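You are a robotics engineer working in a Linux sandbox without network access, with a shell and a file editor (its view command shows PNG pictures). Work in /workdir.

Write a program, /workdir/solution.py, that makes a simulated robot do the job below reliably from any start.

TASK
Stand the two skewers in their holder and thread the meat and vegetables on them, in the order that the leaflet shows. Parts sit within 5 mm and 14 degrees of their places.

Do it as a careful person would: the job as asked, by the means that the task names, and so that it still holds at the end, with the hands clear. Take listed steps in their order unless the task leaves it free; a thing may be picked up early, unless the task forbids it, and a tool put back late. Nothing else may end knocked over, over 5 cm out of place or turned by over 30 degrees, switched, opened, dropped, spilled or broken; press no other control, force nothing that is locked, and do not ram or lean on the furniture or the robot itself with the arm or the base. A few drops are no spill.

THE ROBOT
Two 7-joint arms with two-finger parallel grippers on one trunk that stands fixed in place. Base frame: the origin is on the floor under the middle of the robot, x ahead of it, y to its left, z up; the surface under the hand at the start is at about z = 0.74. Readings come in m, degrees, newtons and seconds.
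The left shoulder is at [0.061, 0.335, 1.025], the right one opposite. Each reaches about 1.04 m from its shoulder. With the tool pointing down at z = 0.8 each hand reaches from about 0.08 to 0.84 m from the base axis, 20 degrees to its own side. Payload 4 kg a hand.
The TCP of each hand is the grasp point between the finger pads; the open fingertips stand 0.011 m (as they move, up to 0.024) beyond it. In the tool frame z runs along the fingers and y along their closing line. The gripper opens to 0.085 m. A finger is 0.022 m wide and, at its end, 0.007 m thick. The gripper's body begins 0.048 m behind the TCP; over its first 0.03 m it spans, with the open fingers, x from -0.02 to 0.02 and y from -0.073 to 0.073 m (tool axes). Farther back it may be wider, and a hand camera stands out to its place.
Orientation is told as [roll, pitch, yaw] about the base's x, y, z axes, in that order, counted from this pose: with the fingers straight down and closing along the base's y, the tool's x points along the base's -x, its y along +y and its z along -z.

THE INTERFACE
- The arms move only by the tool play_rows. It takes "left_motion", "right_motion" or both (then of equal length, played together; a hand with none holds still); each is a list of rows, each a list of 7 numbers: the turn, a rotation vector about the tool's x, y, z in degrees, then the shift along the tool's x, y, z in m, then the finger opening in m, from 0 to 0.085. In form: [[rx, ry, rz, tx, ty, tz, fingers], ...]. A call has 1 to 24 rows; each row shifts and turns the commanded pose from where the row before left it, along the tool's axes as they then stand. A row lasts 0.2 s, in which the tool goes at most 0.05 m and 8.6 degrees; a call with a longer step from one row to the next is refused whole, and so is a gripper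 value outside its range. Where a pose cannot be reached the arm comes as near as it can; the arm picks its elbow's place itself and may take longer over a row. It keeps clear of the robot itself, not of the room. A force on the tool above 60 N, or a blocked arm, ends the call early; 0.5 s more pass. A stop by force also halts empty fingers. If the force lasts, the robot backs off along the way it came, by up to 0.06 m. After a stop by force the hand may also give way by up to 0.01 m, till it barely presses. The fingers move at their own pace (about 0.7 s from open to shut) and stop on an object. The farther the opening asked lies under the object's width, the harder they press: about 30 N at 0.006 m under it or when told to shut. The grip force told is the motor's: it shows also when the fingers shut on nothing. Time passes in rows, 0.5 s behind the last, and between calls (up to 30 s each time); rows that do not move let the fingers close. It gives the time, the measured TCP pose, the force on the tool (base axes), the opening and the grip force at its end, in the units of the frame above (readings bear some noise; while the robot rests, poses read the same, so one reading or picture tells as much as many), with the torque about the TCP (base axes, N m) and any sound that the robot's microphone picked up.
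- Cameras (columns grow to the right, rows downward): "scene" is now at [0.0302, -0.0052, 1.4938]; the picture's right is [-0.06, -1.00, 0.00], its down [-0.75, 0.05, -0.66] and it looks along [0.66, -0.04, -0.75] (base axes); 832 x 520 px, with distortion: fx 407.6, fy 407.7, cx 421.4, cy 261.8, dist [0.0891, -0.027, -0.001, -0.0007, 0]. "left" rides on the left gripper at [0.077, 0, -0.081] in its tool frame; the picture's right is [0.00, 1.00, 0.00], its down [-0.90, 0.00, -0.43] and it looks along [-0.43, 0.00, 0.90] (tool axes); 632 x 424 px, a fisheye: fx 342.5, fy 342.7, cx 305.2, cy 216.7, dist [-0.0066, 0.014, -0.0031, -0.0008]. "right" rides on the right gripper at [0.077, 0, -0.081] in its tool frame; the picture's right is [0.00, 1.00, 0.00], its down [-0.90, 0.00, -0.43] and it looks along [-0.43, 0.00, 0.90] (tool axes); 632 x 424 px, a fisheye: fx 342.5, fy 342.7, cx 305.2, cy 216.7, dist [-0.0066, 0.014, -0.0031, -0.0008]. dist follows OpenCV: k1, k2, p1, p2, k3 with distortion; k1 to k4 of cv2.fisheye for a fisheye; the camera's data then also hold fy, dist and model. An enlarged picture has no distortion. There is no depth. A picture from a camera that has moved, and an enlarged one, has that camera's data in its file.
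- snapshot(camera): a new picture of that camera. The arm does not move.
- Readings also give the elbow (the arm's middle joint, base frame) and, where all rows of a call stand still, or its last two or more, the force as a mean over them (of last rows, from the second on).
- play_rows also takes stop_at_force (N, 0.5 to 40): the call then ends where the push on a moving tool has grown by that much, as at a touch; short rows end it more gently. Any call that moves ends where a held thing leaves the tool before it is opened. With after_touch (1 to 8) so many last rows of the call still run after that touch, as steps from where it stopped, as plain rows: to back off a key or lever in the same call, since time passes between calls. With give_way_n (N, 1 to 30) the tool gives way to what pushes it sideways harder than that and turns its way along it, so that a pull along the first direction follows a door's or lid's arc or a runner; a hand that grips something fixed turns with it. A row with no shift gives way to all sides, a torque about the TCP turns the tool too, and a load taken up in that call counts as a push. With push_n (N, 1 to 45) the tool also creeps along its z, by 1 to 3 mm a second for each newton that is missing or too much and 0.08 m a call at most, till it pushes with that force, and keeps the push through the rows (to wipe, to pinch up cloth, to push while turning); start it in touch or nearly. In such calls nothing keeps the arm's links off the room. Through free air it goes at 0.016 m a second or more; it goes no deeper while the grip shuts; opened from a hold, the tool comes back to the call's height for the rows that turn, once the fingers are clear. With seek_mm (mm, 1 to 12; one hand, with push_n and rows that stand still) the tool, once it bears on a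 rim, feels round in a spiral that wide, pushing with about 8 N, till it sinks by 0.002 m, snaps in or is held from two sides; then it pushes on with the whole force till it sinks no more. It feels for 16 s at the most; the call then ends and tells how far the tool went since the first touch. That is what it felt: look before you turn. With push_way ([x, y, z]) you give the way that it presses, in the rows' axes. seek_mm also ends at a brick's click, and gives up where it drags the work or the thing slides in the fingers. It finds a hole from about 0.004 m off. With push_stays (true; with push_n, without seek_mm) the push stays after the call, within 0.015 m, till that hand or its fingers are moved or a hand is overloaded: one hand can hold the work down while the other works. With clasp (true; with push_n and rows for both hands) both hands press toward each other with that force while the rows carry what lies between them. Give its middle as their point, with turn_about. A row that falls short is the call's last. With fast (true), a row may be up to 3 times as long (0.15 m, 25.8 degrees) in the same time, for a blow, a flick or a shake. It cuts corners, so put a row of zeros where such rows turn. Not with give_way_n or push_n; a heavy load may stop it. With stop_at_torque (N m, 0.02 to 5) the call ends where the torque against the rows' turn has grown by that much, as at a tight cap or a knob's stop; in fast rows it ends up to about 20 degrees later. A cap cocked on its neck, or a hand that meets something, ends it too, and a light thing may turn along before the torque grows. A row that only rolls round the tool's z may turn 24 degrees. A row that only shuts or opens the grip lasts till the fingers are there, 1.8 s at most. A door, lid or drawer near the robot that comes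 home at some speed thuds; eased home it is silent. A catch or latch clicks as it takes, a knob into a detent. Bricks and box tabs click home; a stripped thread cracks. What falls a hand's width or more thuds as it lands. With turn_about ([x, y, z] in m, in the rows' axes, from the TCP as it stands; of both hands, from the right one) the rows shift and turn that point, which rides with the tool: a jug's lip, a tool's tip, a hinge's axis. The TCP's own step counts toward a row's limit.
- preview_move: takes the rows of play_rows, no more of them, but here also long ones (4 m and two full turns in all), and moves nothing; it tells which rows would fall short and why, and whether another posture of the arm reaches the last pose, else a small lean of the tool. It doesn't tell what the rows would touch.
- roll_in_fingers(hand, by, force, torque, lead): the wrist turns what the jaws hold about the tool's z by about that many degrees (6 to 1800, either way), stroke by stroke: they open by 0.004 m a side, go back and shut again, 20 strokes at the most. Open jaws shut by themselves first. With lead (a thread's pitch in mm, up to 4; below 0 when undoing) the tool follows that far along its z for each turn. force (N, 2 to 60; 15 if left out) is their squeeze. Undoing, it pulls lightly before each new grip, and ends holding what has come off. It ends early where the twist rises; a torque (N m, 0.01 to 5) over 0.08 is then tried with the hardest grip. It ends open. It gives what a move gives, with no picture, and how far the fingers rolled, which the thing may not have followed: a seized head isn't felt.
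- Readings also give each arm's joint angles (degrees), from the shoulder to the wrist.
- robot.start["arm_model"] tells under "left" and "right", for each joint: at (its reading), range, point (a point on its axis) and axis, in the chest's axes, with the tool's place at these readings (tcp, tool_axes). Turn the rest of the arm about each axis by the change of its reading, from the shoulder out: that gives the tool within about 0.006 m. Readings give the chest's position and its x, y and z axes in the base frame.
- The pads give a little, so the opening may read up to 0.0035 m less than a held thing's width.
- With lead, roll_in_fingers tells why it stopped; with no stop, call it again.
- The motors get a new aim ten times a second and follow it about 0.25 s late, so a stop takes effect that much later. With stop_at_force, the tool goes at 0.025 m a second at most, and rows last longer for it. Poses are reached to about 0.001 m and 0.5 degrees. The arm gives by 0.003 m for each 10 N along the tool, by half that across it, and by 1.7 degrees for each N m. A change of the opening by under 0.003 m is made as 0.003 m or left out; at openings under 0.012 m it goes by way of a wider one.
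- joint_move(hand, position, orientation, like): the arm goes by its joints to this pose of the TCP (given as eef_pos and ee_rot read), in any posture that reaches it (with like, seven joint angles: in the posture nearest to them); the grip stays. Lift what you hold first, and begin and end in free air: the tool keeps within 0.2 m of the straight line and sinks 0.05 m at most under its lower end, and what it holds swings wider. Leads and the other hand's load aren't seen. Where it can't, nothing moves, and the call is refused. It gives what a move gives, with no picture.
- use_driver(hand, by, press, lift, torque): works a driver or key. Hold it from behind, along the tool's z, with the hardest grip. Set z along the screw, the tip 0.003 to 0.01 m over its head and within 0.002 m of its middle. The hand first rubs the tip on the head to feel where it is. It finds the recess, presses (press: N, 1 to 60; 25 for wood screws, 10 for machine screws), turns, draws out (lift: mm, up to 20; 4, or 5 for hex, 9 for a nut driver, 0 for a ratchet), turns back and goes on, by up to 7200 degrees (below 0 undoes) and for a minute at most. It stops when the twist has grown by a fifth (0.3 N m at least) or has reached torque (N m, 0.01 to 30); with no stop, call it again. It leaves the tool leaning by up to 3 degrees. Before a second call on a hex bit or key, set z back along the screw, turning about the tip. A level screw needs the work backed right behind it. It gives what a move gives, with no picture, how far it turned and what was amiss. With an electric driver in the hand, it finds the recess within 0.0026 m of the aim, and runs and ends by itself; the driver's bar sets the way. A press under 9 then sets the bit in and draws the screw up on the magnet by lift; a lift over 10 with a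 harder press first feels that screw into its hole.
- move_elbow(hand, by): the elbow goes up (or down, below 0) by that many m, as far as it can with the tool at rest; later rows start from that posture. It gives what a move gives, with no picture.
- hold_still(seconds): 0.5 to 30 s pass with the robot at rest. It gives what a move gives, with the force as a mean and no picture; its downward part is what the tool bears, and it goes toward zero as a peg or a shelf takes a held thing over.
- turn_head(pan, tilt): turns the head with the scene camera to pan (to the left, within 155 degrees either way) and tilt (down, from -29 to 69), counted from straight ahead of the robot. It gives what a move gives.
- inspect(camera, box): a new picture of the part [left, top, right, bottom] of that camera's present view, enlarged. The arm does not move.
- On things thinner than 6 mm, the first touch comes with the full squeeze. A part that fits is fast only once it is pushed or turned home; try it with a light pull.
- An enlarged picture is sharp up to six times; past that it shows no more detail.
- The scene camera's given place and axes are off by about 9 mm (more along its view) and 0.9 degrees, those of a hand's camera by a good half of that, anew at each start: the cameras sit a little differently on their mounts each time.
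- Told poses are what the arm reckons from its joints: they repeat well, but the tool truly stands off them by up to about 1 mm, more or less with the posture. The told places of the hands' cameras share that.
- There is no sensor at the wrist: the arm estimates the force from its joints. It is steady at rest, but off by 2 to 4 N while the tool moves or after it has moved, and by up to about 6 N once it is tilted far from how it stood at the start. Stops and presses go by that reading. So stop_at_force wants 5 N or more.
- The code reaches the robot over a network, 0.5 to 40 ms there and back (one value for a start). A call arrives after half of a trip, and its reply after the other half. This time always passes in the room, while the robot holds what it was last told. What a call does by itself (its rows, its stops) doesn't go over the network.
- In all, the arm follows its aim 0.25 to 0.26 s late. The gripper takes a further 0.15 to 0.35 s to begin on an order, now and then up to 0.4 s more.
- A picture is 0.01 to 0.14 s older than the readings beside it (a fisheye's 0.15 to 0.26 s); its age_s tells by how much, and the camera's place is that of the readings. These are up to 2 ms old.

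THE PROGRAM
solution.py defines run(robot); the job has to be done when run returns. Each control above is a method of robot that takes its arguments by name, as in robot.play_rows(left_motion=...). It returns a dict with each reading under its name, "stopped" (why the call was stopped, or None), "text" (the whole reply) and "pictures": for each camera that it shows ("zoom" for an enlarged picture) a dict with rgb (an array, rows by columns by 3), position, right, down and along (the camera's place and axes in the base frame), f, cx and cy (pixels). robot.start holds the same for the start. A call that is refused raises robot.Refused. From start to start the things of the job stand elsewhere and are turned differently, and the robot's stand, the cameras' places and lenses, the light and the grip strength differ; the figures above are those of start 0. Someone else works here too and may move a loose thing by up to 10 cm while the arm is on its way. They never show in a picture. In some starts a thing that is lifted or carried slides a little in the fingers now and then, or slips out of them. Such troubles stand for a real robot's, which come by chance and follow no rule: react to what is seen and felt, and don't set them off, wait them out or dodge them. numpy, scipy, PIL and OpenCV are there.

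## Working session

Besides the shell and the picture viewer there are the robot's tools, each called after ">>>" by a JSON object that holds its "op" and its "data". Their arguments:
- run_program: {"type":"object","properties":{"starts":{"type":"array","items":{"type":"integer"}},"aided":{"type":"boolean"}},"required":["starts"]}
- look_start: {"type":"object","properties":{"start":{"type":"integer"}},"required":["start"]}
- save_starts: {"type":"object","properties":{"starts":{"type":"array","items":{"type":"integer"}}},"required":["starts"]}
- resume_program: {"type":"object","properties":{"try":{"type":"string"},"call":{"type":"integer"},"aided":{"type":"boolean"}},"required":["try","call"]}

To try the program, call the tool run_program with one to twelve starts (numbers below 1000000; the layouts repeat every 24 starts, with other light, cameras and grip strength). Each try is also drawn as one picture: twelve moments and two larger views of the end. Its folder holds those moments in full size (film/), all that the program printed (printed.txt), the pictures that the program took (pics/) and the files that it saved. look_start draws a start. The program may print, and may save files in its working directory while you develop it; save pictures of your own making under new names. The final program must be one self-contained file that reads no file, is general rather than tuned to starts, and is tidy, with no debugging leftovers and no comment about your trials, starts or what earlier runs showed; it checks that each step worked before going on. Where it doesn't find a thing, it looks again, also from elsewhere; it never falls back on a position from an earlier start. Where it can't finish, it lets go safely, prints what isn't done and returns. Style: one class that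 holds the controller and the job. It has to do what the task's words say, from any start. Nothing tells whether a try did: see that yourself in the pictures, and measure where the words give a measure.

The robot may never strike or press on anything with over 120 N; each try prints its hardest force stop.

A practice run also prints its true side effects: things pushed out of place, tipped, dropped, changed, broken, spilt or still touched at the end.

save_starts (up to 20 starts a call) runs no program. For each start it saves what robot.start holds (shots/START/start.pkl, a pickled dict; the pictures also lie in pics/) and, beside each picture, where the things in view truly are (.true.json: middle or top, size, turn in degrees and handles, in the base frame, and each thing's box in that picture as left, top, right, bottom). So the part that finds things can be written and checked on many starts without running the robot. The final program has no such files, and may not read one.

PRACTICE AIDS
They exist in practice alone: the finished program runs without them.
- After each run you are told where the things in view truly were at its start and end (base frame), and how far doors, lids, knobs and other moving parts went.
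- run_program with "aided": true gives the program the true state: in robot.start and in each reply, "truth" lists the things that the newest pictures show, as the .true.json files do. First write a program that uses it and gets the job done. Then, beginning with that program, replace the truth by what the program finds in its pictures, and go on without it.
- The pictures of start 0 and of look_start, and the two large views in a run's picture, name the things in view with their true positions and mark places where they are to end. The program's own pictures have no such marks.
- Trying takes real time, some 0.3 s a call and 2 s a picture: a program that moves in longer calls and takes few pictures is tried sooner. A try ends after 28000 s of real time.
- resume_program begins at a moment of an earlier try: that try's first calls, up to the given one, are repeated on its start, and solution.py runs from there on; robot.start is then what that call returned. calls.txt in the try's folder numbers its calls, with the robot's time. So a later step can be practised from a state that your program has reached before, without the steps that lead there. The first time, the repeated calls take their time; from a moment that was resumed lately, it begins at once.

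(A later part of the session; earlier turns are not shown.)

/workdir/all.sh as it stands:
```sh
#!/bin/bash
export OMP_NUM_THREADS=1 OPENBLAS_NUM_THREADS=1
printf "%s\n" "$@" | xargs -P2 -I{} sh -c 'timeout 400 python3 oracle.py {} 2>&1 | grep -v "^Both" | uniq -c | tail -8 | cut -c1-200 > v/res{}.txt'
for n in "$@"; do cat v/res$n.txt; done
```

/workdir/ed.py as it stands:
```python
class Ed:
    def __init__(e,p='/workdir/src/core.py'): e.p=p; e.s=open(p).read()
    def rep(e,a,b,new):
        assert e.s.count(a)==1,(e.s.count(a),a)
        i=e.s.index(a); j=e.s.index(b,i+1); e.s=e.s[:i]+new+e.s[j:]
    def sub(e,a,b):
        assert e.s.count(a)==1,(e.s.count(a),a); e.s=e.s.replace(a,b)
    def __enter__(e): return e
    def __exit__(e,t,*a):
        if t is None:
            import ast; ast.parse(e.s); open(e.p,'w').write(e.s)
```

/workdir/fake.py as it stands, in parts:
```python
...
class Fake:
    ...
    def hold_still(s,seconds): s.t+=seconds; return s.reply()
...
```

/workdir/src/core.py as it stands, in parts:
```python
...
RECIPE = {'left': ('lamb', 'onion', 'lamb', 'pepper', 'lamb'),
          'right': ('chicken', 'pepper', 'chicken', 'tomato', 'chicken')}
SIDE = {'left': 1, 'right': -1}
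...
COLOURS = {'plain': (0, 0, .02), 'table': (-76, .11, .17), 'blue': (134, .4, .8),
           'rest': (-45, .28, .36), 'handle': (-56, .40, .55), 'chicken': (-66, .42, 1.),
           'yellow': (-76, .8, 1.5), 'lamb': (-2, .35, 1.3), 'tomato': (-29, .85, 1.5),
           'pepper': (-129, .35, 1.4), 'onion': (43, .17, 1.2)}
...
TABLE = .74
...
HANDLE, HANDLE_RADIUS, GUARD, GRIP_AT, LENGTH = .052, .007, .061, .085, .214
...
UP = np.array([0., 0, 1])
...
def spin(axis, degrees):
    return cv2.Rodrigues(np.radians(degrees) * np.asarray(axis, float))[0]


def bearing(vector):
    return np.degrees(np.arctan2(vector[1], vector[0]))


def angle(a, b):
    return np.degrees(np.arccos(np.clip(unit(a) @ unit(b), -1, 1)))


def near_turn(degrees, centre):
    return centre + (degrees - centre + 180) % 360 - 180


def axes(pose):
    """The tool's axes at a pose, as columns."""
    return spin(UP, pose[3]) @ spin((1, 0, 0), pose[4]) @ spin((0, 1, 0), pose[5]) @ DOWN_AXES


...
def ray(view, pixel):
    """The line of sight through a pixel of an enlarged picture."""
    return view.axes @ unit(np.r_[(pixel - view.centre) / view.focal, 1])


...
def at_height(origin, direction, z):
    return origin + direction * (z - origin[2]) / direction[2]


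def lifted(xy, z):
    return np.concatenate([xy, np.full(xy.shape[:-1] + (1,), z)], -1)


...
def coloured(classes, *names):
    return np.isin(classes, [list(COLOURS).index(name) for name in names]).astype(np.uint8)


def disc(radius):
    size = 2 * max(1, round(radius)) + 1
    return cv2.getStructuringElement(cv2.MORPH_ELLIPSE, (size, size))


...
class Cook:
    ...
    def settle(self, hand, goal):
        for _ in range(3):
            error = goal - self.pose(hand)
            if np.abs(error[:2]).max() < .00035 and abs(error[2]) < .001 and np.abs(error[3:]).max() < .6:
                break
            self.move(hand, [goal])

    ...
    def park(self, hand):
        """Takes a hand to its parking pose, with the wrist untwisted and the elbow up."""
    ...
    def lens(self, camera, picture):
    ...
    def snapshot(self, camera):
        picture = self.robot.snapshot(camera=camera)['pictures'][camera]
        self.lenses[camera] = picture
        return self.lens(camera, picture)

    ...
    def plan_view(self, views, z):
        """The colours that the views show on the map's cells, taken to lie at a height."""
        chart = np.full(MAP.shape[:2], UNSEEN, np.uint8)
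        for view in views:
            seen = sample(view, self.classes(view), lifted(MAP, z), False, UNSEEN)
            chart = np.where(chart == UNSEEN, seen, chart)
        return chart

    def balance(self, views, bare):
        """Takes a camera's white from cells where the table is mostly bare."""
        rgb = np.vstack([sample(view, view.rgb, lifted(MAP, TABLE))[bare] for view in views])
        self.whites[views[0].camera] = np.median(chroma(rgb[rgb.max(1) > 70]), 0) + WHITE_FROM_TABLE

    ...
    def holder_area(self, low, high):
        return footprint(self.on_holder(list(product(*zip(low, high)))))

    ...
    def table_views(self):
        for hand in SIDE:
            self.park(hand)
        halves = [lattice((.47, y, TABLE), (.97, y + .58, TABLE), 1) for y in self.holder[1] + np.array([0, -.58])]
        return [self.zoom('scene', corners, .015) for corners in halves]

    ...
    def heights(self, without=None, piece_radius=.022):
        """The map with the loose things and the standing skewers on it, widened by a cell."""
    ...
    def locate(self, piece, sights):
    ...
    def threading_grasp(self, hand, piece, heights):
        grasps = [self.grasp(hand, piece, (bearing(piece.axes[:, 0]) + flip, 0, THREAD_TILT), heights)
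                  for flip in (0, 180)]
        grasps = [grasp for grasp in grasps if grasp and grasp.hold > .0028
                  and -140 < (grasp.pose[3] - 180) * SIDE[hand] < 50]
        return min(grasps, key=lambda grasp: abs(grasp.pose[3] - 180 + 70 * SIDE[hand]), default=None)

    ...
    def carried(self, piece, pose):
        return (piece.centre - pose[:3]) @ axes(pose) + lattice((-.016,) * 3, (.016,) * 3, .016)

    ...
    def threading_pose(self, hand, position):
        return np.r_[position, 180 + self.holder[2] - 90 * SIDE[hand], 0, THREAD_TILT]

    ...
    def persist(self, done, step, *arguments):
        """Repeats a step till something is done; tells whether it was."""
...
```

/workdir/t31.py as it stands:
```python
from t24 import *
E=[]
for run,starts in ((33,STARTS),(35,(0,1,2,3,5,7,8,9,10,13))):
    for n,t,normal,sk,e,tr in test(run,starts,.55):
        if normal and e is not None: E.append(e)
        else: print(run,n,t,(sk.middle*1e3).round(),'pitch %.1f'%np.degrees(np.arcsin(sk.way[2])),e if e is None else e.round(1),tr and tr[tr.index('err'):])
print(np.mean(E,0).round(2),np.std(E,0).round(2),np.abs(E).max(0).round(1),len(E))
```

```bash
cd /workdir; python - <<'E'
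from ed import Ed
with Ed() as e:
    e.sub("if np.linalg.norm(shift) > .005 or abs(turned[:, 0] @ piece.axes[:, 0]) < .97:",
          "if np.linalg.norm(shift) > .005 or (piece.flat and abs(turned[:, 0] @ piece.axes[:, 0]) < .97):")
    # long lines
    e.sub("""        bare = cv2.erode(coloured(self.plan_view(scene, TABLE), 'table'), disc(8)) > 0
        for hand in SIDE:
            self.balance([view for view in views if view.camera == hand], bare & self.holder_area((-.22, -.3), (.1, .3)))
""","""        bare = cv2.erode(coloured(self.plan_view(scene, TABLE), 'table'), disc(8)) > 0
        bare &= self.holder_area((-.22, -.3), (.1, .3))
        for hand in SIDE:
            self.balance([view for view in views if view.camera == hand], bare)
""")
    e.sub("""            ways = [spin(UP, turn + flip) @ lifted(directions[:, 1], 0) for turn in range(-8, 9, 2) for flip in (0, 180)]
""","""            ways = [spin(UP, turn + flip) @ lifted(directions[:, 1], 0)
                    for turn, flip in product(range(-8, 9, 2), (0, 180))]
""")
    e.sub("""                across = np.cross(rays, direction)
                errors.append((np.abs(across @ (centre - place)) / np.linalg.norm(across, axis=1) - HANDLE_RADIUS) / .0007)
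                along = np.abs(normals @ direction).clip(0, 1)
                errors.append((normals @ (centre - place) + HANDLE / 2 * along + HANDLE_RADIUS * np.sqrt(1 - along ** 2)) / .0007)
""","""                across, along = np.cross(rays, direction), np.abs(normals @ direction).clip(0, 1)
                radii = np.abs(across @ (centre - place)) / np.linalg.norm(across, axis=1)
                reach = HANDLE / 2 * along + HANDLE_RADIUS * np.sqrt(1 - along ** 2)
                errors += [(radii - HANDLE_RADIUS) / .0007, (normals @ (centre - place) + reach) / .0007]
""")
    e.sub("""        corners = [at_height(seen.view.place, ray(seen.view, pixel), mouth[2]) for pixel in cv2.convexHull(seen.slot)[:, 0]]
""","""        corners = [at_height(seen.view.place, ray(seen.view, pixel), mouth[2])
                   for pixel in cv2.convexHull(seen.slot)[:, 0]]
""")
    e.sub("""            if not self.persist(lambda: len(self.threaded[hand]) > layer, self.advance_piece, hand, RECIPE[hand][layer]):
""","""            kind = RECIPE[hand][layer]
            if not self.persist(lambda: len(self.threaded[hand]) > layer, self.advance_piece, hand, kind):
""")
    e.sub("""    def ways(self, hand, start, goal, detours):""","""    @staticmethod
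    def ways(start, goal, detours):""")
    e.sub("for way in self.ways(hand, start, goal, detours) if","for way in self.ways(start, goal, detours) if")
    e.sub("""[.5 * l / l.sum() for l in labels]""","""[.5 * label / label.sum() for label in labels]""")
    # look for the holder from elsewhere
    e.sub("""            self.park(hand)
        view = self.snapshot('scene')
""","""            self.park(hand)
        if self.failures:
            self.turn_head(self.random.uniform(-20, 20))
        view = self.snapshot('scene')
""")
    e.sub("""        self.now = self.robot.turn_head(pan=float(bearing(self.holder)), tilt=48.)
        self.now = self.robot.hold_still(seconds=.5)
""","""        self.turn_head(bearing(self.holder))
""")
    e.sub("""    def carrier(self, camera):""","""    def turn_head(self, pan):
        self.robot.turn_head(pan=float(pan), tilt=48.)
        self.now = self.robot.hold_still(seconds=.5)

    def carrier(self, camera):""")
    # fits on poor pictures
    e.sub("""        self.robot = robot
""","""        self.robot = robot
        self.troubles = (RuntimeError, robot.Refused, *POOR_PICTURE)
""")
    e.sub("""UNSEEN = 255
""","""UNSEEN = 255

# What a search or a fit raises where a picture shows too little.
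POOR_PICTURE = (ValueError, IndexError, cv2.error)
""")
    e.sub("""            except (RuntimeError, self.robot.Refused) as trouble:
                print(trouble)
                self.failures += 1""","""            except self.troubles as trouble:
                print(trouble)
                self.failures += 1""")
    e.sub("""        except (RuntimeError, self.robot.Refused) as trouble:
            print(trouble)
        print(""","""        except self.troubles as trouble:
            print(trouble)
        print(""")
    # docstrings
    for old,doc in (("def near_turn(degrees, centre):\n","The same direction, counted within half a turn of a centre."),
                    ("def subdivide(way, length, degrees):\n","Poses along a way, no farther apart than a length and an angle."),
                    ("def project(view, points):\n","The pixels at which a view shows some points."),
                    ("def classify(rgb, white):\n","Each pixel's nearest colour, as its index in COLOURS."),
                    ("def clearance(heights, pose, body):\n","The least height of a body over a map of heights."),
                    ("    def settle(self, hand, goal):\n","Corrects a hand's pose till it reads as the goal."),
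                    ("    def lens(self, camera, picture):\n","A view: a picture with its camera's optics and calibrated place."),
                    ("    def table_views(self):\n","The table's two halves in the scene camera, with the hands out of the way."),
                    ("    def locate(self, piece, sights):\n","Fits a piece's pose to its silhouettes, starting from where its slot shows."),
                    ("    def threading_grasp(self, hand, piece, heights):\n","A grasp across a flat piece's slot that leaves the slot free, or None."),
                    ("    def carried(self, piece, pose):\n","Points round a piece held at a pose, in the tool's frame."),
                    ("    def threading_pose(self, hand, position):\n","The pose at which a hand reaches toward its skewer from its own side.")):
        ind=' '*(len(old)-len(old.lstrip())+4)
        e.sub(old,old+ind+'"""'+doc+'"""\n')
E
awk 'length>120{print NR": "length}' src/core.py; sed -n '/def prepare/,/self.chart(scene)/p' src/core.py; sed -n '/def recover/,$p' src/core.py; python t31.py > v/o0.txt; diff v/o0.txt v/o2.txt; ./all.sh 4 8 | cut -c1-150
```

```text
    def prepare(self):
        """Finds the holder, then looks at it from many sides to calibrate the cameras."""
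        for hand in SIDE:
            self.raise_elbow(hand)
        for hand in SIDE:
            self.park(hand)
        if self.failures:
            self.turn_head(self.random.uniform(-20, 20))
        view = self.snapshot('scene')
        self.balance([view], (MAP[..., 0] > .5) & (np.abs(MAP[..., 1]) < .6))
        self.holder = self.find_holder([view])
        self.turn_head(bearing(self.holder))
        self.snapshot('scene')
        scene = self.table_views()
        self.balance(scene, (MAP[..., 0] > .5) & (np.abs(MAP[..., 1] - self.holder[1]) < .6))
        self.chart(scene)
    def recover(self):
        """Puts back what a hand holds, or lets go and rises."""
        for hand in SIDE:
            if hand in self.held:
                if self.pose(hand)[2] < TIP + .04:
                    self.move(hand, [shifted(self.pose(hand), UP * .025)])
                self.put(hand, shifted(self.held[hand].home, UP * .001))
                self.unchecked.discard(hand)
            pose = self.pose(hand)
            opening = max(self.opening[hand], min(OPEN, self.now[hand + '_grip_width'] + .008))
            if pose[2] < TIP + .04 and any(np.linalg.norm(pose[:2] - self.sockets[s]) < .025 for s in self.occupied):
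                self.back_off(hand, max(opening, .05))
            elif pose[2] < RIM + .025 or self.holding(hand):
                self.fingers(hand, opening)
                self.move(hand, [self.hover(pose)])

    def persist(self, done, step, *arguments):
        """Repeats a step till something is done; tells whether it was."""
        self.failures, troubled = 0, False
        for _ in range(50):
            if done() or self.failures > 15:
                break
            try:
                if troubled:
                    self.recover()
                troubled = False
                step(*arguments)
            except self.troubles as trouble:
                print(trouble)
                self.failures += 1
                troubled = True
        return done()

    def cook(self):
        """Does the job's steps in order; gives what isn't done, or None."""
        if not self.persist(lambda: bool(self.sockets), self.prepare):
            return 'the holder was not found, so nothing is done'
        for count in (1, 2):
            if not self.persist(lambda: len(self.standing) >= count, self.advance_skewer):
                return 'only %d of the skewers stand, and no food is threaded' % len(self.standing)
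        for layer, hand in product(range(5), SIDE):
            kind = RECIPE[hand][layer]
            if not self.persist(lambda: len(self.threaded[hand]) > layer, self.advance_piece, hand, kind):
                return 'not threaded: %s' % {h: RECIPE[h][len(self.threaded[h]):] for h in SIDE}
        return None

    def run(self):
        undone = self.cook()
        try:
            self.recover()
            for hand in SIDE:
                self.park(hand)
        except self.troubles as trouble:
            print(trouble)
        print('Not done: ' + undone if undone else 'Both skewers stand and are threaded.')


def run(robot):
    Cook(robot).run()
      1 4 y0 -0.1 t 721 real 17 moves 7 jm 6 hits [] wall 0.592 strays 2
      1 8 y0 -0.1 t 695 real 19 moves 6 jm 4 hits [] wall 0.590 strays 2
```

```bash
cd /workdir; cp src/core.py src/core_037.py; cp src/core.py solution.py; grep -n -i "truth\|open(\|pickle\|import os\|debug" solution.py; wc -l solution.py
```

```text
1766 solution.py
```

>>> {"op": "run_program", "data": {"starts": [62,63,64,89,66,67,68,69,70,71,96,76]}}

```text
start 62: the program ran to its end; ended at 1384 s after 861 calls; force stops 0; side effects: none; picture: runs/037_start62/film.png
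truly, at the start (base frame, m): beech-handled skewer middle [0.556, -0.103, 0.759], turned 180.0 degrees; beech-handled skewer middle [0.604, -0.103, 0.759], turned -180.0 degrees; lamb cube middle [0.673, 0.232, 0.766], turned 111.0 degrees; onion chunk middle [0.712, -0.436, 0.761], turned 154.0 degrees; lamb cube middle [0.7, 0.358, 0.754], turned 68.0 degrees; pepper chunk middle [0.594, -0.269, 0.75], turned -142.0 degrees; lamb cube middle [0.695, 0.134, 0.766], turned 132.0 degrees; chicken cube middle [0.801, 0.299, 0.765], turned -172.0 degrees; pepper chunk middle [0.753, -0.072, 0.756], turned -121.0 degrees; chicken cube middle [0.58, 0.232, 0.765], turned 135.0 degrees; small tomato middle [0.712, -0.505, 0.766], turned 122.0 degrees; chicken cube middle [0.616, 0.293, 0.765], turned -126.0 degrees; blue prep board middle [0.684, -0.422, 0.746], turned -98.0 degrees; white prep board middle [0.69, 0.216, 0.746], turned -96.0 degrees
truly, at the end (base frame, m): beech-handled skewer middle [0.72, -0.16, 0.853], turned -90.0 degrees; beech-handled skewer middle [0.72, -0.04, 0.853], turned -90.0 degrees; lamb cube middle [0.72, -0.04, 0.868], turned 88.0 degrees; onion chunk middle [0.721, -0.04, 0.845], turned 89.0 degrees; lamb cube middle [0.72, -0.041, 0.916], turned 87.0 degrees; pepper chunk middle [0.72, -0.04, 0.892], turned 90.0 degrees; lamb cube middle [0.721, -0.04, 0.822], turned 91.0 degrees; chicken cube middle [0.72, -0.161, 0.924], turned 88.0 degrees; pepper chunk middle [0.72, -0.16, 0.845], turned 90.0 degrees; chicken cube middle [0.721, -0.16, 0.821], turned 89.0 degrees; small tomato middle [0.721, -0.16, 0.896], turned 88.0 degrees; chicken cube middle [0.72, -0.16, 0.868], turned -90.0 degrees; white prep board middle [0.69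, 0.216, 0.746], turned -96.0 degrees; blue prep board middle [0.684, -0.422, 0.746], turned -98.0 degrees
the chicken is not where it was
Both skewers stand and are threaded.

start 63: the program ran to its end; ended at 1029 s after 662 calls; force stops 0; side effects: none; picture: runs/037_start63/film.png
truly, at the start (base frame, m): beech-handled skewer middle [0.556, -0.053, 0.759], turned 180.0 degrees; beech-handled skewer middle [0.604, -0.053, 0.759], turned -180.0 degrees; lamb cube middle [0.639, 0.177, 0.766], turned 35.0 degrees; onion chunk middle [0.739, -0.03, 0.755], turned -111.0 degrees; lamb cube middle [0.687, 0.273, 0.766], turned 88.0 degrees; pepper chunk middle [0.501, -0.219, 0.75], turned -97.0 degrees; lamb cube middle [0.693, 0.405, 0.754], turned 69.0 degrees; chicken cube middle [0.574, 0.096, 0.754], turned -91.0 degrees; pepper chunk middle [0.787, -0.385, 0.762], turned 84.0 degrees; chicken cube middle [0.753, 0.302, 0.765], turned 160.0 degrees; small tomato middle [0.599, -0.426, 0.766], turned 21.0 degrees; chicken cube middle [0.719, 0.045, 0.76], turned -124.0 degrees; white prep board middle [0.649, 0.227, 0.746], turned -97.0 degrees; blue prep board middle [0.701, -0.364, 0.746], turned -88.0 degrees
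truly, at the end (base frame, m): beech-handled skewer middle [0.72, -0.11, 0.853], turned -90.0 degrees; beech-handled skewer middle [0.72, 0.01, 0.853], turned -91.0 degrees; lamb cube middle [0.72, 0.009, 0.822], turned 90.0 degrees; onion chunk middle [0.72, 0.009, 0.845], turned -92.0 degrees; lamb cube middle [0.72, 0.01, 0.868], turned 87.0 degrees; pepper chunk middle [0.72, -0.111, 0.845], turned -93.0 degrees; lamb cube middle [0.72, 0.009, 0.916], turned 89.0 degrees; chicken cube middle [0.72, -0.111, 0.868], turned -90.0 degrees; pepper chunk middle [0.72, 0.009, 0.892], turned 89.0 degrees; chicken cube middle [0.719, -0.111, 0.924], turned 88.0 degrees; small tomato middle [0.72, -0.11, 0.896], turned -91.0 degrees; chicken cube middle [0.72, -0.11, 0.821], turned 88.0 degrees; blue prep board middle [0.701, -0.364, 0.746], turned -88.0 degrees; white prep board middle [0.649, 0.227, 0.746], turned -97.0 degrees
Both skewers stand and are threaded.

start 64: the program ran to its end; ended at 1144 s after 708 calls; force stops 0; side effects: none; picture: runs/037_start64/film.png
truly, at the start (base frame, m): beech-handled skewer middle [0.556, -0.103, 0.759], turned 180.0 degrees; beech-handled skewer middle [0.604, -0.103, 0.759], turned -180.0 degrees; lamb cube middle [0.837, 0.246, 0.754], turned -49.0 degrees; onion chunk middle [0.816, -0.105, 0.749], turned 170.0 degrees; lamb cube middle [0.653, 0.147, 0.766], turned 159.0 degrees; pepper chunk middle [0.759, -0.458, 0.762], turned -92.0 degrees; lamb cube middle [0.51, 0.089, 0.754], turned 28.0 degrees; chicken cube middle [0.588, 0.078, 0.754], turned -65.0 degrees; pepper chunk middle [0.672, -0.303, 0.762], turned -106.0 degrees; chicken cube middle [0.566, 0.298, 0.765], turned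 173.0 degrees; small tomato middle [0.674, -0.516, 0.766], turned -109.0 degrees; chicken cube middle [0.742, 0.148, 0.765], turned 116.0 degrees; blue prep board middle [0.672, -0.414, 0.746], turned -102.0 degrees; white prep board middle [0.649, 0.223, 0.746], turned -88.0 degrees
truly, at the end (base frame, m): beech-handled skewer middle [0.72, -0.16, 0.853], turned -90.0 degrees; beech-handled skewer middle [0.72, -0.04, 0.853], turned -90.0 degrees; lamb cube middle [0.72, -0.041, 0.916], turned -90.0 degrees; onion chunk middle [0.72, -0.041, 0.845], turned 89.0 degrees; lamb cube middle [0.72, -0.04, 0.822], turned 90.0 degrees; pepper chunk middle [0.72, -0.041, 0.892], turned -89.0 degrees; lamb cube middle [0.72, -0.041, 0.868], turned -94.0 degrees; chicken cube middle [0.721, -0.16, 0.821], turned 90.0 degrees; pepper chunk middle [0.72, -0.16, 0.845], turned -91.0 degrees; chicken cube middle [0.72, -0.16, 0.924], turned -90.0 degrees; small tomato middle [0.72, -0.16, 0.896], turned -89.0 degrees; chicken cube middle [0.721, -0.161, 0.868], turned 88.0 degrees; white prep board middle [0.649, 0.223, 0.746], turned -88.0 degrees; blue prep board middle [0.672, -0.414, 0.746], turned -102.0 degrees
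Both skewers stand and are threaded.

start 89: the program ran to its end; ended at 3647 s after 1948 calls; force stops 0; side effects: none; picture: runs/037_start89/film.png
truly, at the start (base frame, m): beech-handled skewer middle [0.556, -0.203, 0.759], turned 180.0 degrees; beech-handled skewer middle [0.604, -0.203, 0.759], turned -180.0 degrees; lamb cube middle [0.65, 0.229, 0.754], turned -132.0 degrees; onion chunk middle [0.675, -0.544, 0.761], turned -77.0 degrees; lamb cube middle [0.734, 0.237, 0.754], turned -112.0 degrees; pepper chunk middle [0.78, -0.492, 0.762], turned -139.0 degrees; lamb cube middle [0.634, -0.055, 0.757], turned -138.0 degrees; chicken cube middle [0.676, -0.059, 0.755], turned 10.0 degrees; pepper chunk middle [0.772, -0.39, 0.75], turned -163.0 degrees; chicken cube middle [0.744, -0.184, 0.76], turned 24.0 degrees; small tomato middle [0.59, -0.585, 0.766], turned 136.0 degrees; chicken cube middle [0.501, 0.1, 0.753], turned 3.0 degrees; blue prep board middle [0.678, -0.51, 0.746], turned -106.0 degrees; white prep board middle [0.685, 0.09, 0.746], turned -90.0 degrees
truly, at the end (base frame, m): beech-handled skewer middle [0.72, -0.26, 0.853], turned -91.0 degrees; beech-handled skewer middle [0.72, -0.14, 0.853], turned -90.0 degrees; lamb cube middle [0.72, -0.14, 0.868], turned 87.0 degrees; onion chunk middle [0.72, -0.14, 0.845], turned -92.0 degrees; lamb cube middle [0.72, -0.14, 0.916], turned -94.0 degrees; pepper chunk middle [0.72, -0.14, 0.892], turned -93.0 degrees; lamb cube middle [0.72, -0.141, 0.822], turned 91.0 degrees; chicken cube middle [0.69, -0.46, 0.767], turned 67.0 degrees; pepper chunk middle [0.72, -0.26, 0.845], turned -91.0 degrees; chicken cube middle [0.72, -0.259, 0.821], turned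 89.0 degrees; small tomato middle [0.72, -0.26, 0.896], turned -90.0 degrees; chicken cube middle [0.72, -0.26, 0.868], turned -91.0 degrees; blue prep board middle [0.678, -0.51, 0.746], turned -106.0 degrees; white prep board middle [0.685, 0.09, 0.746], turned -90.0 degrees
the slot of the chicken is not to be seen
the slot of the chicken is not to be seen
the slot of the chicken is not to be seen
the slot of the chicken is not to be seen
the slot of the chicken is not to be seen
the slot of the chicken is not to be seen
what the left hand carried slipped out
the slot of the chicken is not to be seen
the slot of the chicken is not to be seen
the slot of the chicken is not to be seen
the slot of the chicken is not to be seen
the slot of the chicken is not to be seen
the slot of the chicken is not to be seen
the slot of the chicken is not to be seen
the slot of the chicken is not to be seen
the slot of the chicken is not to be seen
the slot of the chicken is not to be seen
the slot of the chicken is not to be seen
the slot of the chicken is not to be seen
the slot of the chicken is not to be seen
the slot of the chicken is not to be seen
the slot of the chicken is not to be seen
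the slot of the chicken is not to be seen
Not done: not threaded: {'left': (), 'right': ('chicken',)}

start 66: the program ran to its end; ended at 1073 s after 699 calls; force stops 0; side effects: none; picture: runs/037_start66/film.png
truly, at the start (base frame, m): beech-handled skewer middle [0.556, -0.053, 0.759], turned 180.0 degrees; beech-handled skewer middle [0.604, -0.053, 0.759], turned -180.0 degrees; lamb cube middle [0.51, 0.195, 0.754], turned 162.0 degrees; onion chunk middle [0.537, -0.327, 0.749], turned -167.0 degrees; lamb cube middle [0.749, 0.027, 0.76], turned -33.0 degrees; pepper chunk middle [0.624, -0.346, 0.762], turned -115.0 degrees; lamb cube middle [0.774, 0.387, 0.766], turned 120.0 degrees; chicken cube middle [0.731, 0.135, 0.754], turned 87.0 degrees; pepper chunk middle [0.704, -0.491, 0.762], turned -54.0 degrees; chicken cube middle [0.524, 0.299, 0.755], turned 103.0 degrees; small tomato middle [0.805, -0.41, 0.766], turned -9.0 degrees; chicken cube middle [0.693, 0.34, 0.765], turned -59.0 degrees; white prep board middle [0.686, 0.272, 0.746], turned -87.0 degrees
truly, at the end (base frame, m): beech-handled skewer middle [0.72, -0.11, 0.853], turned -89.0 degrees; beech-handled skewer middle [0.72, 0.01, 0.853], turned -90.0 degrees; lamb cube middle [0.72, 0.01, 0.868], turned 88.0 degrees; onion chunk middle [0.72, 0.01, 0.845], turned -93.0 degrees; lamb cube middle [0.72, 0.01, 0.822], turned -91.0 degrees; pepper chunk middle [0.72, -0.11, 0.845], turned -91.0 degrees; lamb cube middle [0.72, 0.01, 0.916], turned 88.0 degrees; chicken cube middle [0.72, -0.11, 0.821], turned -92.0 degrees; pepper chunk middle [0.72, 0.01, 0.892], turned -92.0 degrees; chicken cube middle [0.719, -0.11, 0.868], turned -90.0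 degrees; small tomato middle [0.719, -0.11, 0.896], turned 91.0 degrees; chicken cube middle [0.72, -0.11, 0.924], turned -91.0 degrees; blue prep board middle [0.697, -0.388, 0.746], turned -92.0 degrees; white prep board middle [0.686, 0.272, 0.746], turned -87.0 degrees
Both skewers stand and are threaded.

start 67: the program ran to its end; ended at 1300 s after 823 calls; force stops 0; side effects: none; picture: runs/037_start67/film.png
truly, at the start (base frame, m): beech-handled skewer middle [0.556, -0.103, 0.759], turned 180.0 degrees; beech-handled skewer middle [0.604, -0.103, 0.759], turned -180.0 degrees; lamb cube middle [0.796, -0.162, 0.754], turned 152.0 degrees; onion chunk middle [0.783, -0.333, 0.761], turned -39.0 degrees; lamb cube middle [0.554, 0.304, 0.766], turned -119.0 degrees; pepper chunk middle [0.714, -0.19, 0.756], turned 89.0 degrees; lamb cube middle [0.69, -0.031, 0.76], turned 111.0 degrees; chicken cube middle [0.698, 0.101, 0.759], turned 53.0 degrees; pepper chunk middle [0.567, -0.55, 0.762], turned -92.0 degrees; chicken cube middle [0.652, 0.038, 0.754], turned 120.0 degrees; small tomato middle [0.67, -0.242, 0.755], turned 4.0 degrees; chicken cube middle [0.732, -0.1, 0.76], turned -139.0 degrees; white prep board middle [0.644, 0.229, 0.746], turned -82.0 degrees; blue prep board middle [0.673, -0.438, 0.746], turned -91.0 degrees
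truly, at the end (base frame, m): beech-handled skewer middle [0.72, -0.16, 0.853], turned 90.0 degrees; beech-handled skewer middle [0.72, -0.04, 0.853], turned -90.0 degrees; lamb cube middle [0.72, -0.04, 0.822], turned 88.0 degrees; onion chunk middle [0.72, -0.041, 0.845], turned -90.0 degrees; lamb cube middle [0.72, -0.041, 0.916], turned -90.0 degrees; pepper chunk middle [0.72, -0.159, 0.845], turned -92.0 degrees; lamb cube middle [0.72, -0.041, 0.868], turned 89.0 degrees; chicken cube middle [0.72, -0.159, 0.924], turned 87.0 degrees; pepper chunk middle [0.72, -0.041, 0.892], turned -92.0 degrees; chicken cube middle [0.721, -0.159, 0.868], turned 88.0 degrees; small tomato middle [0.72, -0.159, 0.896], turned -91.0 degrees; chicken cube middle [0.721, -0.159, 0.821], turned -90.0 degrees; blue prep board middle [0.673, -0.438, 0.746], turned -91.0 degrees; white prep board middle [0.644, 0.229, 0.746], turned -82.0 degrees
what the right hand carried slipped out
the right hand found nothing to hold
what the right hand carried slipped out
Both skewers stand and are threaded.

start 68: the program ran to its end; ended at 1037 s after 682 calls; force stops 0; side effects: none; picture: runs/037_start68/film.png
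truly, at the start (base frame, m): beech-handled skewer middle [0.556, -0.103, 0.759], turned 180.0 degrees; beech-handled skewer middle [0.604, -0.103, 0.759], turned -180.0 degrees; lamb cube middle [0.764, 0.045, 0.754], turned -112.0 degrees; onion chunk middle [0.692, -0.312, 0.761], turned 100.0 degrees; lamb cube middle [0.533, 0.184, 0.754], turned -103.0 degrees; pepper chunk middle [0.563, -0.473, 0.762], turned 52.0 degrees; lamb cube middle [0.509, -0.004, 0.754], turned 104.0 degrees; chicken cube middle [0.655, 0.286, 0.765], turned -130.0 degrees; pepper chunk middle [0.508, -0.374, 0.755], turned -131.0 degrees; chicken cube middle [0.741, -0.099, 0.76], turned -2.0 degrees; small tomato middle [0.829, -0.341, 0.754], turned 167.0 degrees; chicken cube middle [0.686, 0.129, 0.765], turned 158.0 degrees; blue prep board middle [0.657, -0.43, 0.746], turned -80.0 degrees; white prep board middle [0.697, 0.209, 0.746], turned -91.0 degrees
truly, at the end (base frame, m): beech-handled skewer middle [0.72, -0.16, 0.853], turned -90.0 degrees; beech-handled skewer middle [0.72, -0.04, 0.853], turned -90.0 degrees; lamb cube middle [0.72, -0.039, 0.822], turned -94.0 degrees; onion chunk middle [0.72, -0.041, 0.845], turned 89.0 degrees; lamb cube middle [0.72, -0.04, 0.868], turned -94.0 degrees; pepper chunk middle [0.72, -0.04, 0.892], turned 89.0 degrees; lamb cube middle [0.72, -0.041, 0.916], turned 88.0 degrees; chicken cube middle [0.72, -0.159, 0.924], turned 87.0 degrees; pepper chunk middle [0.72, -0.159, 0.845], turned -94.0 degrees; chicken cube middle [0.719, -0.159, 0.821], turned -90.0 degrees; small tomato middle [0.72, -0.159, 0.896], turned -91.0 degrees; chicken cube middle [0.72, -0.159, 0.868], turned -90.0 degrees; blue prep board middle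 [0.657, -0.43, 0.746], turned -80.0 degrees; white prep board middle [0.697, 0.209, 0.746], turned -91.0 degrees
Both skewers stand and are threaded.

start 69: the program ran to its end; ended at 1288 s after 833 calls; force stops 0; side effects: none; picture: runs/037_start69/film.png
truly, at the start (base frame, m): beech-handled skewer middle [0.556, -0.103, 0.759], turned 180.0 degrees; beech-handled skewer middle [0.604, -0.103, 0.759], turned -180.0 degrees; lamb cube middle [0.687, 0.185, 0.766], turned -154.0 degrees; onion chunk middle [0.506, -0.326, 0.749], turned -35.0 degrees; lamb cube middle [0.626, 0.037, 0.757], turned -120.0 degrees; pepper chunk middle [0.586, -0.277, 0.75], turned 61.0 degrees; lamb cube middle [0.62, 0.155, 0.766], turned -49.0 degrees; chicken cube middle [0.673, 0.082, 0.765], turned 16.0 degrees; pepper chunk middle [0.731, -0.076, 0.756], turned -154.0 degrees; chicken cube middle [0.62, 0.34, 0.754], turned -41.0 degrees; small tomato middle [0.682, -0.338, 0.766], turned 111.0 degrees; chicken cube middle [0.709, -0.01, 0.76], turned 78.0 degrees; white prep board middle [0.661, 0.2, 0.746], turned -80.0 degrees; blue prep board middle [0.692, -0.411, 0.746], turned -86.0 degrees
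truly, at the end (base frame, m): beech-handled skewer middle [0.72, -0.16, 0.853], turned -90.0 degrees; beech-handled skewer middle [0.72, -0.04, 0.853], turned -90.0 degrees; lamb cube middle [0.72, -0.041, 0.868], turned -94.0 degrees; onion chunk middle [0.72, -0.041, 0.845], turned -93.0 degrees; lamb cube middle [0.72, -0.04, 0.916], turned -88.0 degrees; pepper chunk middle [0.72, -0.041, 0.892], turned 90.0 degrees; lamb cube middle [0.72, -0.041, 0.822], turned -90.0 degrees; chicken cube middle [0.719, -0.16, 0.868], turned 88.0 degrees; pepper chunk middle [0.72, -0.16, 0.845], turned 90.0 degrees; chicken cube middle [0.72, -0.16, 0.924], turned 90.0 degrees; small tomato middle [0.72, -0.16, 0.896], turned 88.0 degrees; chicken cube middle [0.72, -0.159, 0.821], turned -91.0 degrees; blue prep board middle [0.692, -0.411, 0.746], turned -86.0 degrees; white prep board middle [0.661, 0.2, 0.746], turned -80.0 degrees
the lamb is not where it was
the lamb has slid in the fingers
Both skewers stand and are threaded.

start 70: the program ran to its end; ended at 1333 s after 863 calls; force stops 0; side effects: none; picture: runs/037_start70/film.png
truly, at the start (base frame, m): beech-handled skewer middle [0.556, -0.103, 0.759], turned 180.0 degrees; beech-handled skewer middle [0.604, -0.103, 0.759], turned -180.0 degrees; lamb cube middle [0.698, -0.062, 0.76], turned 97.0 degrees; onion chunk middle [0.669, 0.002, 0.752], turned -178.0 degrees; lamb cube middle [0.604, 0.262, 0.766], turned -18.0 degrees; pepper chunk middle [0.502, -0.425, 0.75], turned 43.0 degrees; lamb cube middle [0.689, -0.12, 0.76], turned 56.0 degrees; chicken cube middle [0.752, 0.273, 0.765], turned 176.0 degrees; pepper chunk middle [0.743, -0.236, 0.75], turned 178.0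 degrees; chicken cube middle [0.786, 0.008, 0.754], turned 140.0 degrees; small tomato middle [0.78, -0.087, 0.755], turned -56.0 degrees; chicken cube middle [0.681, 0.348, 0.754], turned 179.0 degrees; white prep board middle [0.685, 0.19, 0.746], turned -90.0 degrees; blue prep board middle [0.647, -0.37, 0.746], turned -91.0 degrees
truly, at the end (base frame, m): beech-handled skewer middle [0.72, -0.16, 0.853], turned -90.0 degrees; beech-handled skewer middle [0.72, -0.04, 0.853], turned -90.0 degrees; lamb cube middle [0.72, -0.04, 0.822], turned 89.0 degrees; onion chunk middle [0.72, -0.04, 0.845], turned -94.0 degrees; lamb cube middle [0.72, -0.04, 0.868], turned 88.0 degrees; pepper chunk middle [0.72, -0.04, 0.892], turned 88.0 degrees; lamb cube middle [0.719, -0.04, 0.916], turned 89.0 degrees; chicken cube middle [0.719, -0.16, 0.868], turned -91.0 degrees; pepper chunk middle [0.72, -0.159, 0.845], turned -89.0 degrees; chicken cube middle [0.719, -0.16, 0.821], turned 88.0 degrees; small tomato middle [0.72, -0.16, 0.896], turned -91.0 degrees; chicken cube middle [0.719, -0.16, 0.924], turned 88.0 degrees; white prep board middle [0.685, 0.19, 0.746], turned -90.0 degrees; blue prep board middle [0.647, -0.37, 0.746], turned -91.0 degrees
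the tip missed the slot of the lamb
the chicken is not where it was
Both skewers stand and are threaded.

start 71: the program ran to its end; ended at 1225 s after 777 calls; force stops 0; side effects: none; picture: runs/037_start71/film.png
truly, at the start (base frame, m): beech-handled skewer middle [0.556, -0.103, 0.759], turned 180.0 degrees; beech-handled skewer middle [0.604, -0.103, 0.759], turned -180.0 degrees; lamb cube middle [0.806, -0.043, 0.754], turned 114.0 degrees; onion chunk middle [0.532, -0.465, 0.761], turned 114.0 degrees; lamb cube middle [0.649, 0.034, 0.755], turned 172.0 degrees; pepper chunk middle [0.695, -0.493, 0.762], turned -50.0 degrees; lamb cube middle [0.498, 0.18, 0.754], turned -121.0 degrees; chicken cube middle [0.582, 0.298, 0.765], turned -112.0 degrees; pepper chunk middle [0.73, -0.091, 0.756], turned -116.0 degrees; chicken cube middle [0.781, 0.273, 0.765], turned -6.0 degrees; small tomato middle [0.786, -0.241, 0.755], turned 1.0 degrees; chicken cube middle [0.571, 0.114, 0.765], turned 163.0 degrees; white prep board middle [0.648, 0.186, 0.746], turned -96.0 degrees; blue prep board middle [0.651, -0.416, 0.746], turned -96.0 degrees
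truly, at the end (base frame, m): beech-handled skewer middle [0.72, -0.16, 0.853], turned -90.0 degrees; beech-handled skewer middle [0.72, -0.04, 0.853], turned -90.0 degrees; lamb cube middle [0.719, -0.04, 0.822], turned 89.0 degrees; onion chunk middle [0.72, -0.04, 0.845], turned 88.0 degrees; lamb cube middle [0.719, -0.04, 0.868], turned 92.0 degrees; pepper chunk middle [0.719, -0.04, 0.892], turned -91.0 degrees; lamb cube middle [0.719, -0.04, 0.916], turned -89.0 degrees; chicken cube middle [0.72, -0.16, 0.924], turned 88.0 degrees; pepper chunk middle [0.72, -0.16, 0.845], turned 90.0 degrees; chicken cube middle [0.719, -0.16, 0.868], turned -91.0 degrees; small tomato middle [0.72, -0.16, 0.896], turned 89.0 degrees; chicken cube middle [0.72, -0.16, 0.821], turned -90.0 degrees; blue prep board middle [0.651, -0.416, 0.746], turned -96.0 degrees; white prep board middle [0.648, 0.186, 0.746], turned -96.0 degrees
Both skewers stand and are threaded.

start 96: the program ran to its end; ended at 1353 s after 859 calls; force stops 0; side effects: none; picture: runs/037_start96/film.png
truly, at the start (base frame, m): beech-handled skewer middle [0.556, -0.103, 0.759], turned 180.0 degrees; beech-handled skewer middle [0.604, -0.103, 0.759], turned -180.0 degrees; lamb cube middle [0.664, -0.113, 0.757], turned 77.0 degrees; onion chunk middle [0.549, -0.261, 0.749], turned -118.0 degrees; lamb cube middle [0.745, 0.027, 0.756], turned -131.0 degrees; pepper chunk middle [0.637, -0.422, 0.762], turned 78.0 degrees; lamb cube middle [0.75, -0.147, 0.76], turned -10.0 degrees; chicken cube middle [0.648, 0.351, 0.754], turned -158.0 degrees; pepper chunk middle [0.759, -0.373, 0.762], turned 10.0 degrees; chicken cube middle [0.694, 0.128, 0.765],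 turned -167.0 degrees; small tomato middle [0.662, -0.215, 0.755], turned -83.0 degrees; chicken cube middle [0.635, 0.271, 0.765], turned 111.0 degrees; white prep board middle [0.685, 0.19, 0.746], turned -90.0 degrees; blue prep board middle [0.658, -0.422, 0.746], turned -102.0 degrees
truly, at the end (base frame, m): beech-handled skewer middle [0.72, -0.16, 0.853], turned -90.0 degrees; beech-handled skewer middle [0.72, -0.04, 0.853], turned -89.0 degrees; lamb cube middle [0.72, -0.041, 0.868], turned 89.0 degrees; onion chunk middle [0.72, -0.041, 0.845], turned -91.0 degrees; lamb cube middle [0.72, -0.041, 0.916], turned 89.0 degrees; pepper chunk middle [0.721, -0.159, 0.845], turned 89.0 degrees; lamb cube middle [0.72, -0.04, 0.822], turned 87.0 degrees; chicken cube middle [0.72, -0.159, 0.924], turned -91.0 degrees; pepper chunk middle [0.72, -0.04, 0.892], turned 91.0 degrees; chicken cube middle [0.721, -0.159, 0.821], turned -90.0 degrees; small tomato middle [0.72, -0.16, 0.896], turned -91.0 degrees; chicken cube middle [0.721, -0.159, 0.868], turned 90.0 degrees; blue prep board middle [0.658, -0.422, 0.746], turned -102.0 degrees; white prep board middle [0.685, 0.19, 0.746], turned -90.0 degrees
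Both skewers stand and are threaded.

start 76: the program ran to its end; ended at 1221 s after 801 calls; force stops 0; side effects: none; picture: runs/037_start76/film.png
truly, at the start (base frame, m): beech-handled skewer middle [0.556, -0.103, 0.759], turned 180.0 degrees; beech-handled skewer middle [0.604, -0.103, 0.759], turned -180.0 degrees; lamb cube middle [0.669, -0.13, 0.757], turned -49.0 degrees; onion chunk middle [0.636, -0.51, 0.754], turned 106.0 degrees; lamb cube middle [0.628, 0.256, 0.766], turned 10.0 degrees; pepper chunk middle [0.744, -0.137, 0.756], turned -159.0 degrees; lamb cube middle [0.807, -0.132, 0.754], turned 76.0 degrees; chicken cube middle [0.667, 0.337, 0.765], turned 1.0 degrees; pepper chunk middle [0.701, -0.333, 0.762], turned 52.0 degrees; chicken cube middle [0.746, 0.083, 0.755], turned 11.0 degrees; small tomato middle [0.733, -0.407, 0.766], turned -123.0 degrees; chicken cube middle [0.7, 0.213, 0.765], turned 47.0 degrees; blue prep board middle [0.667, -0.378, 0.746], turned -104.0 degrees; white prep board middle [0.66, 0.219, 0.746], turned -81.0 degrees
truly, at the end (base frame, m): beech-handled skewer middle [0.72, -0.16, 0.853], turned -90.0 degrees; beech-handled skewer middle [0.72, -0.04, 0.853], turned -90.0 degrees; lamb cube middle [0.72, -0.039, 0.868], turned -94.0 degrees; onion chunk middle [0.72, -0.04, 0.845], turned 88.0 degrees; lamb cube middle [0.72, -0.04, 0.916], turned -94.0 degrees; pepper chunk middle [0.72, -0.159, 0.845], turned 90.0 degrees; lamb cube middle [0.72, -0.04, 0.822], turned 89.0 degrees; chicken cube middle [0.719, -0.159, 0.924], turned -92.0 degrees; pepper chunk middle [0.72, -0.04, 0.892], turned 90.0 degrees; chicken cube middle [0.72, -0.159, 0.868], turned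 89.0 degrees; small tomato middle [0.72, -0.159, 0.896], turned -90.0 degrees; chicken cube middle [0.72, -0.16, 0.821], turned 90.0 degrees; white prep board middle [0.66, 0.219, 0.746], turned -81.0 degrees; blue prep board middle [0.667, -0.378, 0.746], turned -104.0 degrees
what the right hand carried slipped out
the lamb is not where it was
what the right hand carried slipped out
Both skewers stand and are threaded.
```

```bash
cd /workdir; ls runs/037_start89/pics/*.png | wc -l; grep -n "inspect\|snapshot" runs/037_start89/calls.txt | awk '{print $0}' | cut -c1-110 | sed -n '1,4p'; ls runs/037_start89/pics | sed -n '60,70p'; cat mm.py; cat runs/037_start89/pics/$(ls runs/037_start89/pics | grep json | sed -n 100p)
```

```text
401
6:6 14.8 s snapshot
9:9 17.3 s snapshot
12:12 21.4 s inspect
13:13 21.4 s inspect
088_zoom.png
089_zoom.json
089_zoom.png
091_zoom.json
091_zoom.png
094_zoom.json
094_zoom.png
099_zoom.json
099_zoom.png
1007_zoom.json
1007_zoom.png
import sys,pickle,cv2,numpy as np,glob
def run_dir(n): return glob.glob(f'/workdir/runs/{int(n):03d}_*')[0]
def log(n): return pickle.load(open(run_dir(n)+'/log.pkl','rb'))
def mont(ims,cols,w,out='v/a.png',labels=None):
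    T=[]
    for k,im in enumerate(ims):
        s=w/im.shape[1]; im=cv2.resize(np.ascontiguousarray(im),None,fx=s,fy=s,interpolation=cv2.INTER_AREA if s<1 else cv2.INTER_CUBIC)
        if labels is not None: cv2.putText(im,str(labels[k]),(4,16),0,.55,(255,0,255),2)
        T.append(im)
    rows=[]
    for i in range(0,len(T),cols):
        r=T[i:i+cols]; H=max(t.shape[0] for t in r); row=np.zeros((H,w*cols,3),np.uint8)
        for j,t in enumerate(r): row[:t.shape[0],j*w:j*w+t.shape[1]]=t[:,:w]
        rows.append(row)
    cv2.imwrite('/workdir/'+out,np.vstack(rows)[:,:,::-1])
if __name__=='__main__':
    L=log(sys.argv[1]); cols=int(sys.argv[2]); w=int(sys.argv[3])
    idx=[int(a) for a in sys.argv[4:]] or range(len(L))
    mont([L[i]['pic']['rgb'] for i in idx],cols,w,labels=[f"{i} {L[i]['tag']}" for i in idx])
{"position": [0.6848, -0.5791, 0.9382], "right": [-0.1632, -0.8045, -0.571], "down": [-0.9543, -0.0182, 0.2983], "along": [-0.2504, 0.5936, -0.7649], "f": 1501.7, "cx": 336.6, "cy": 761.3, "age_s": 0.174}
```

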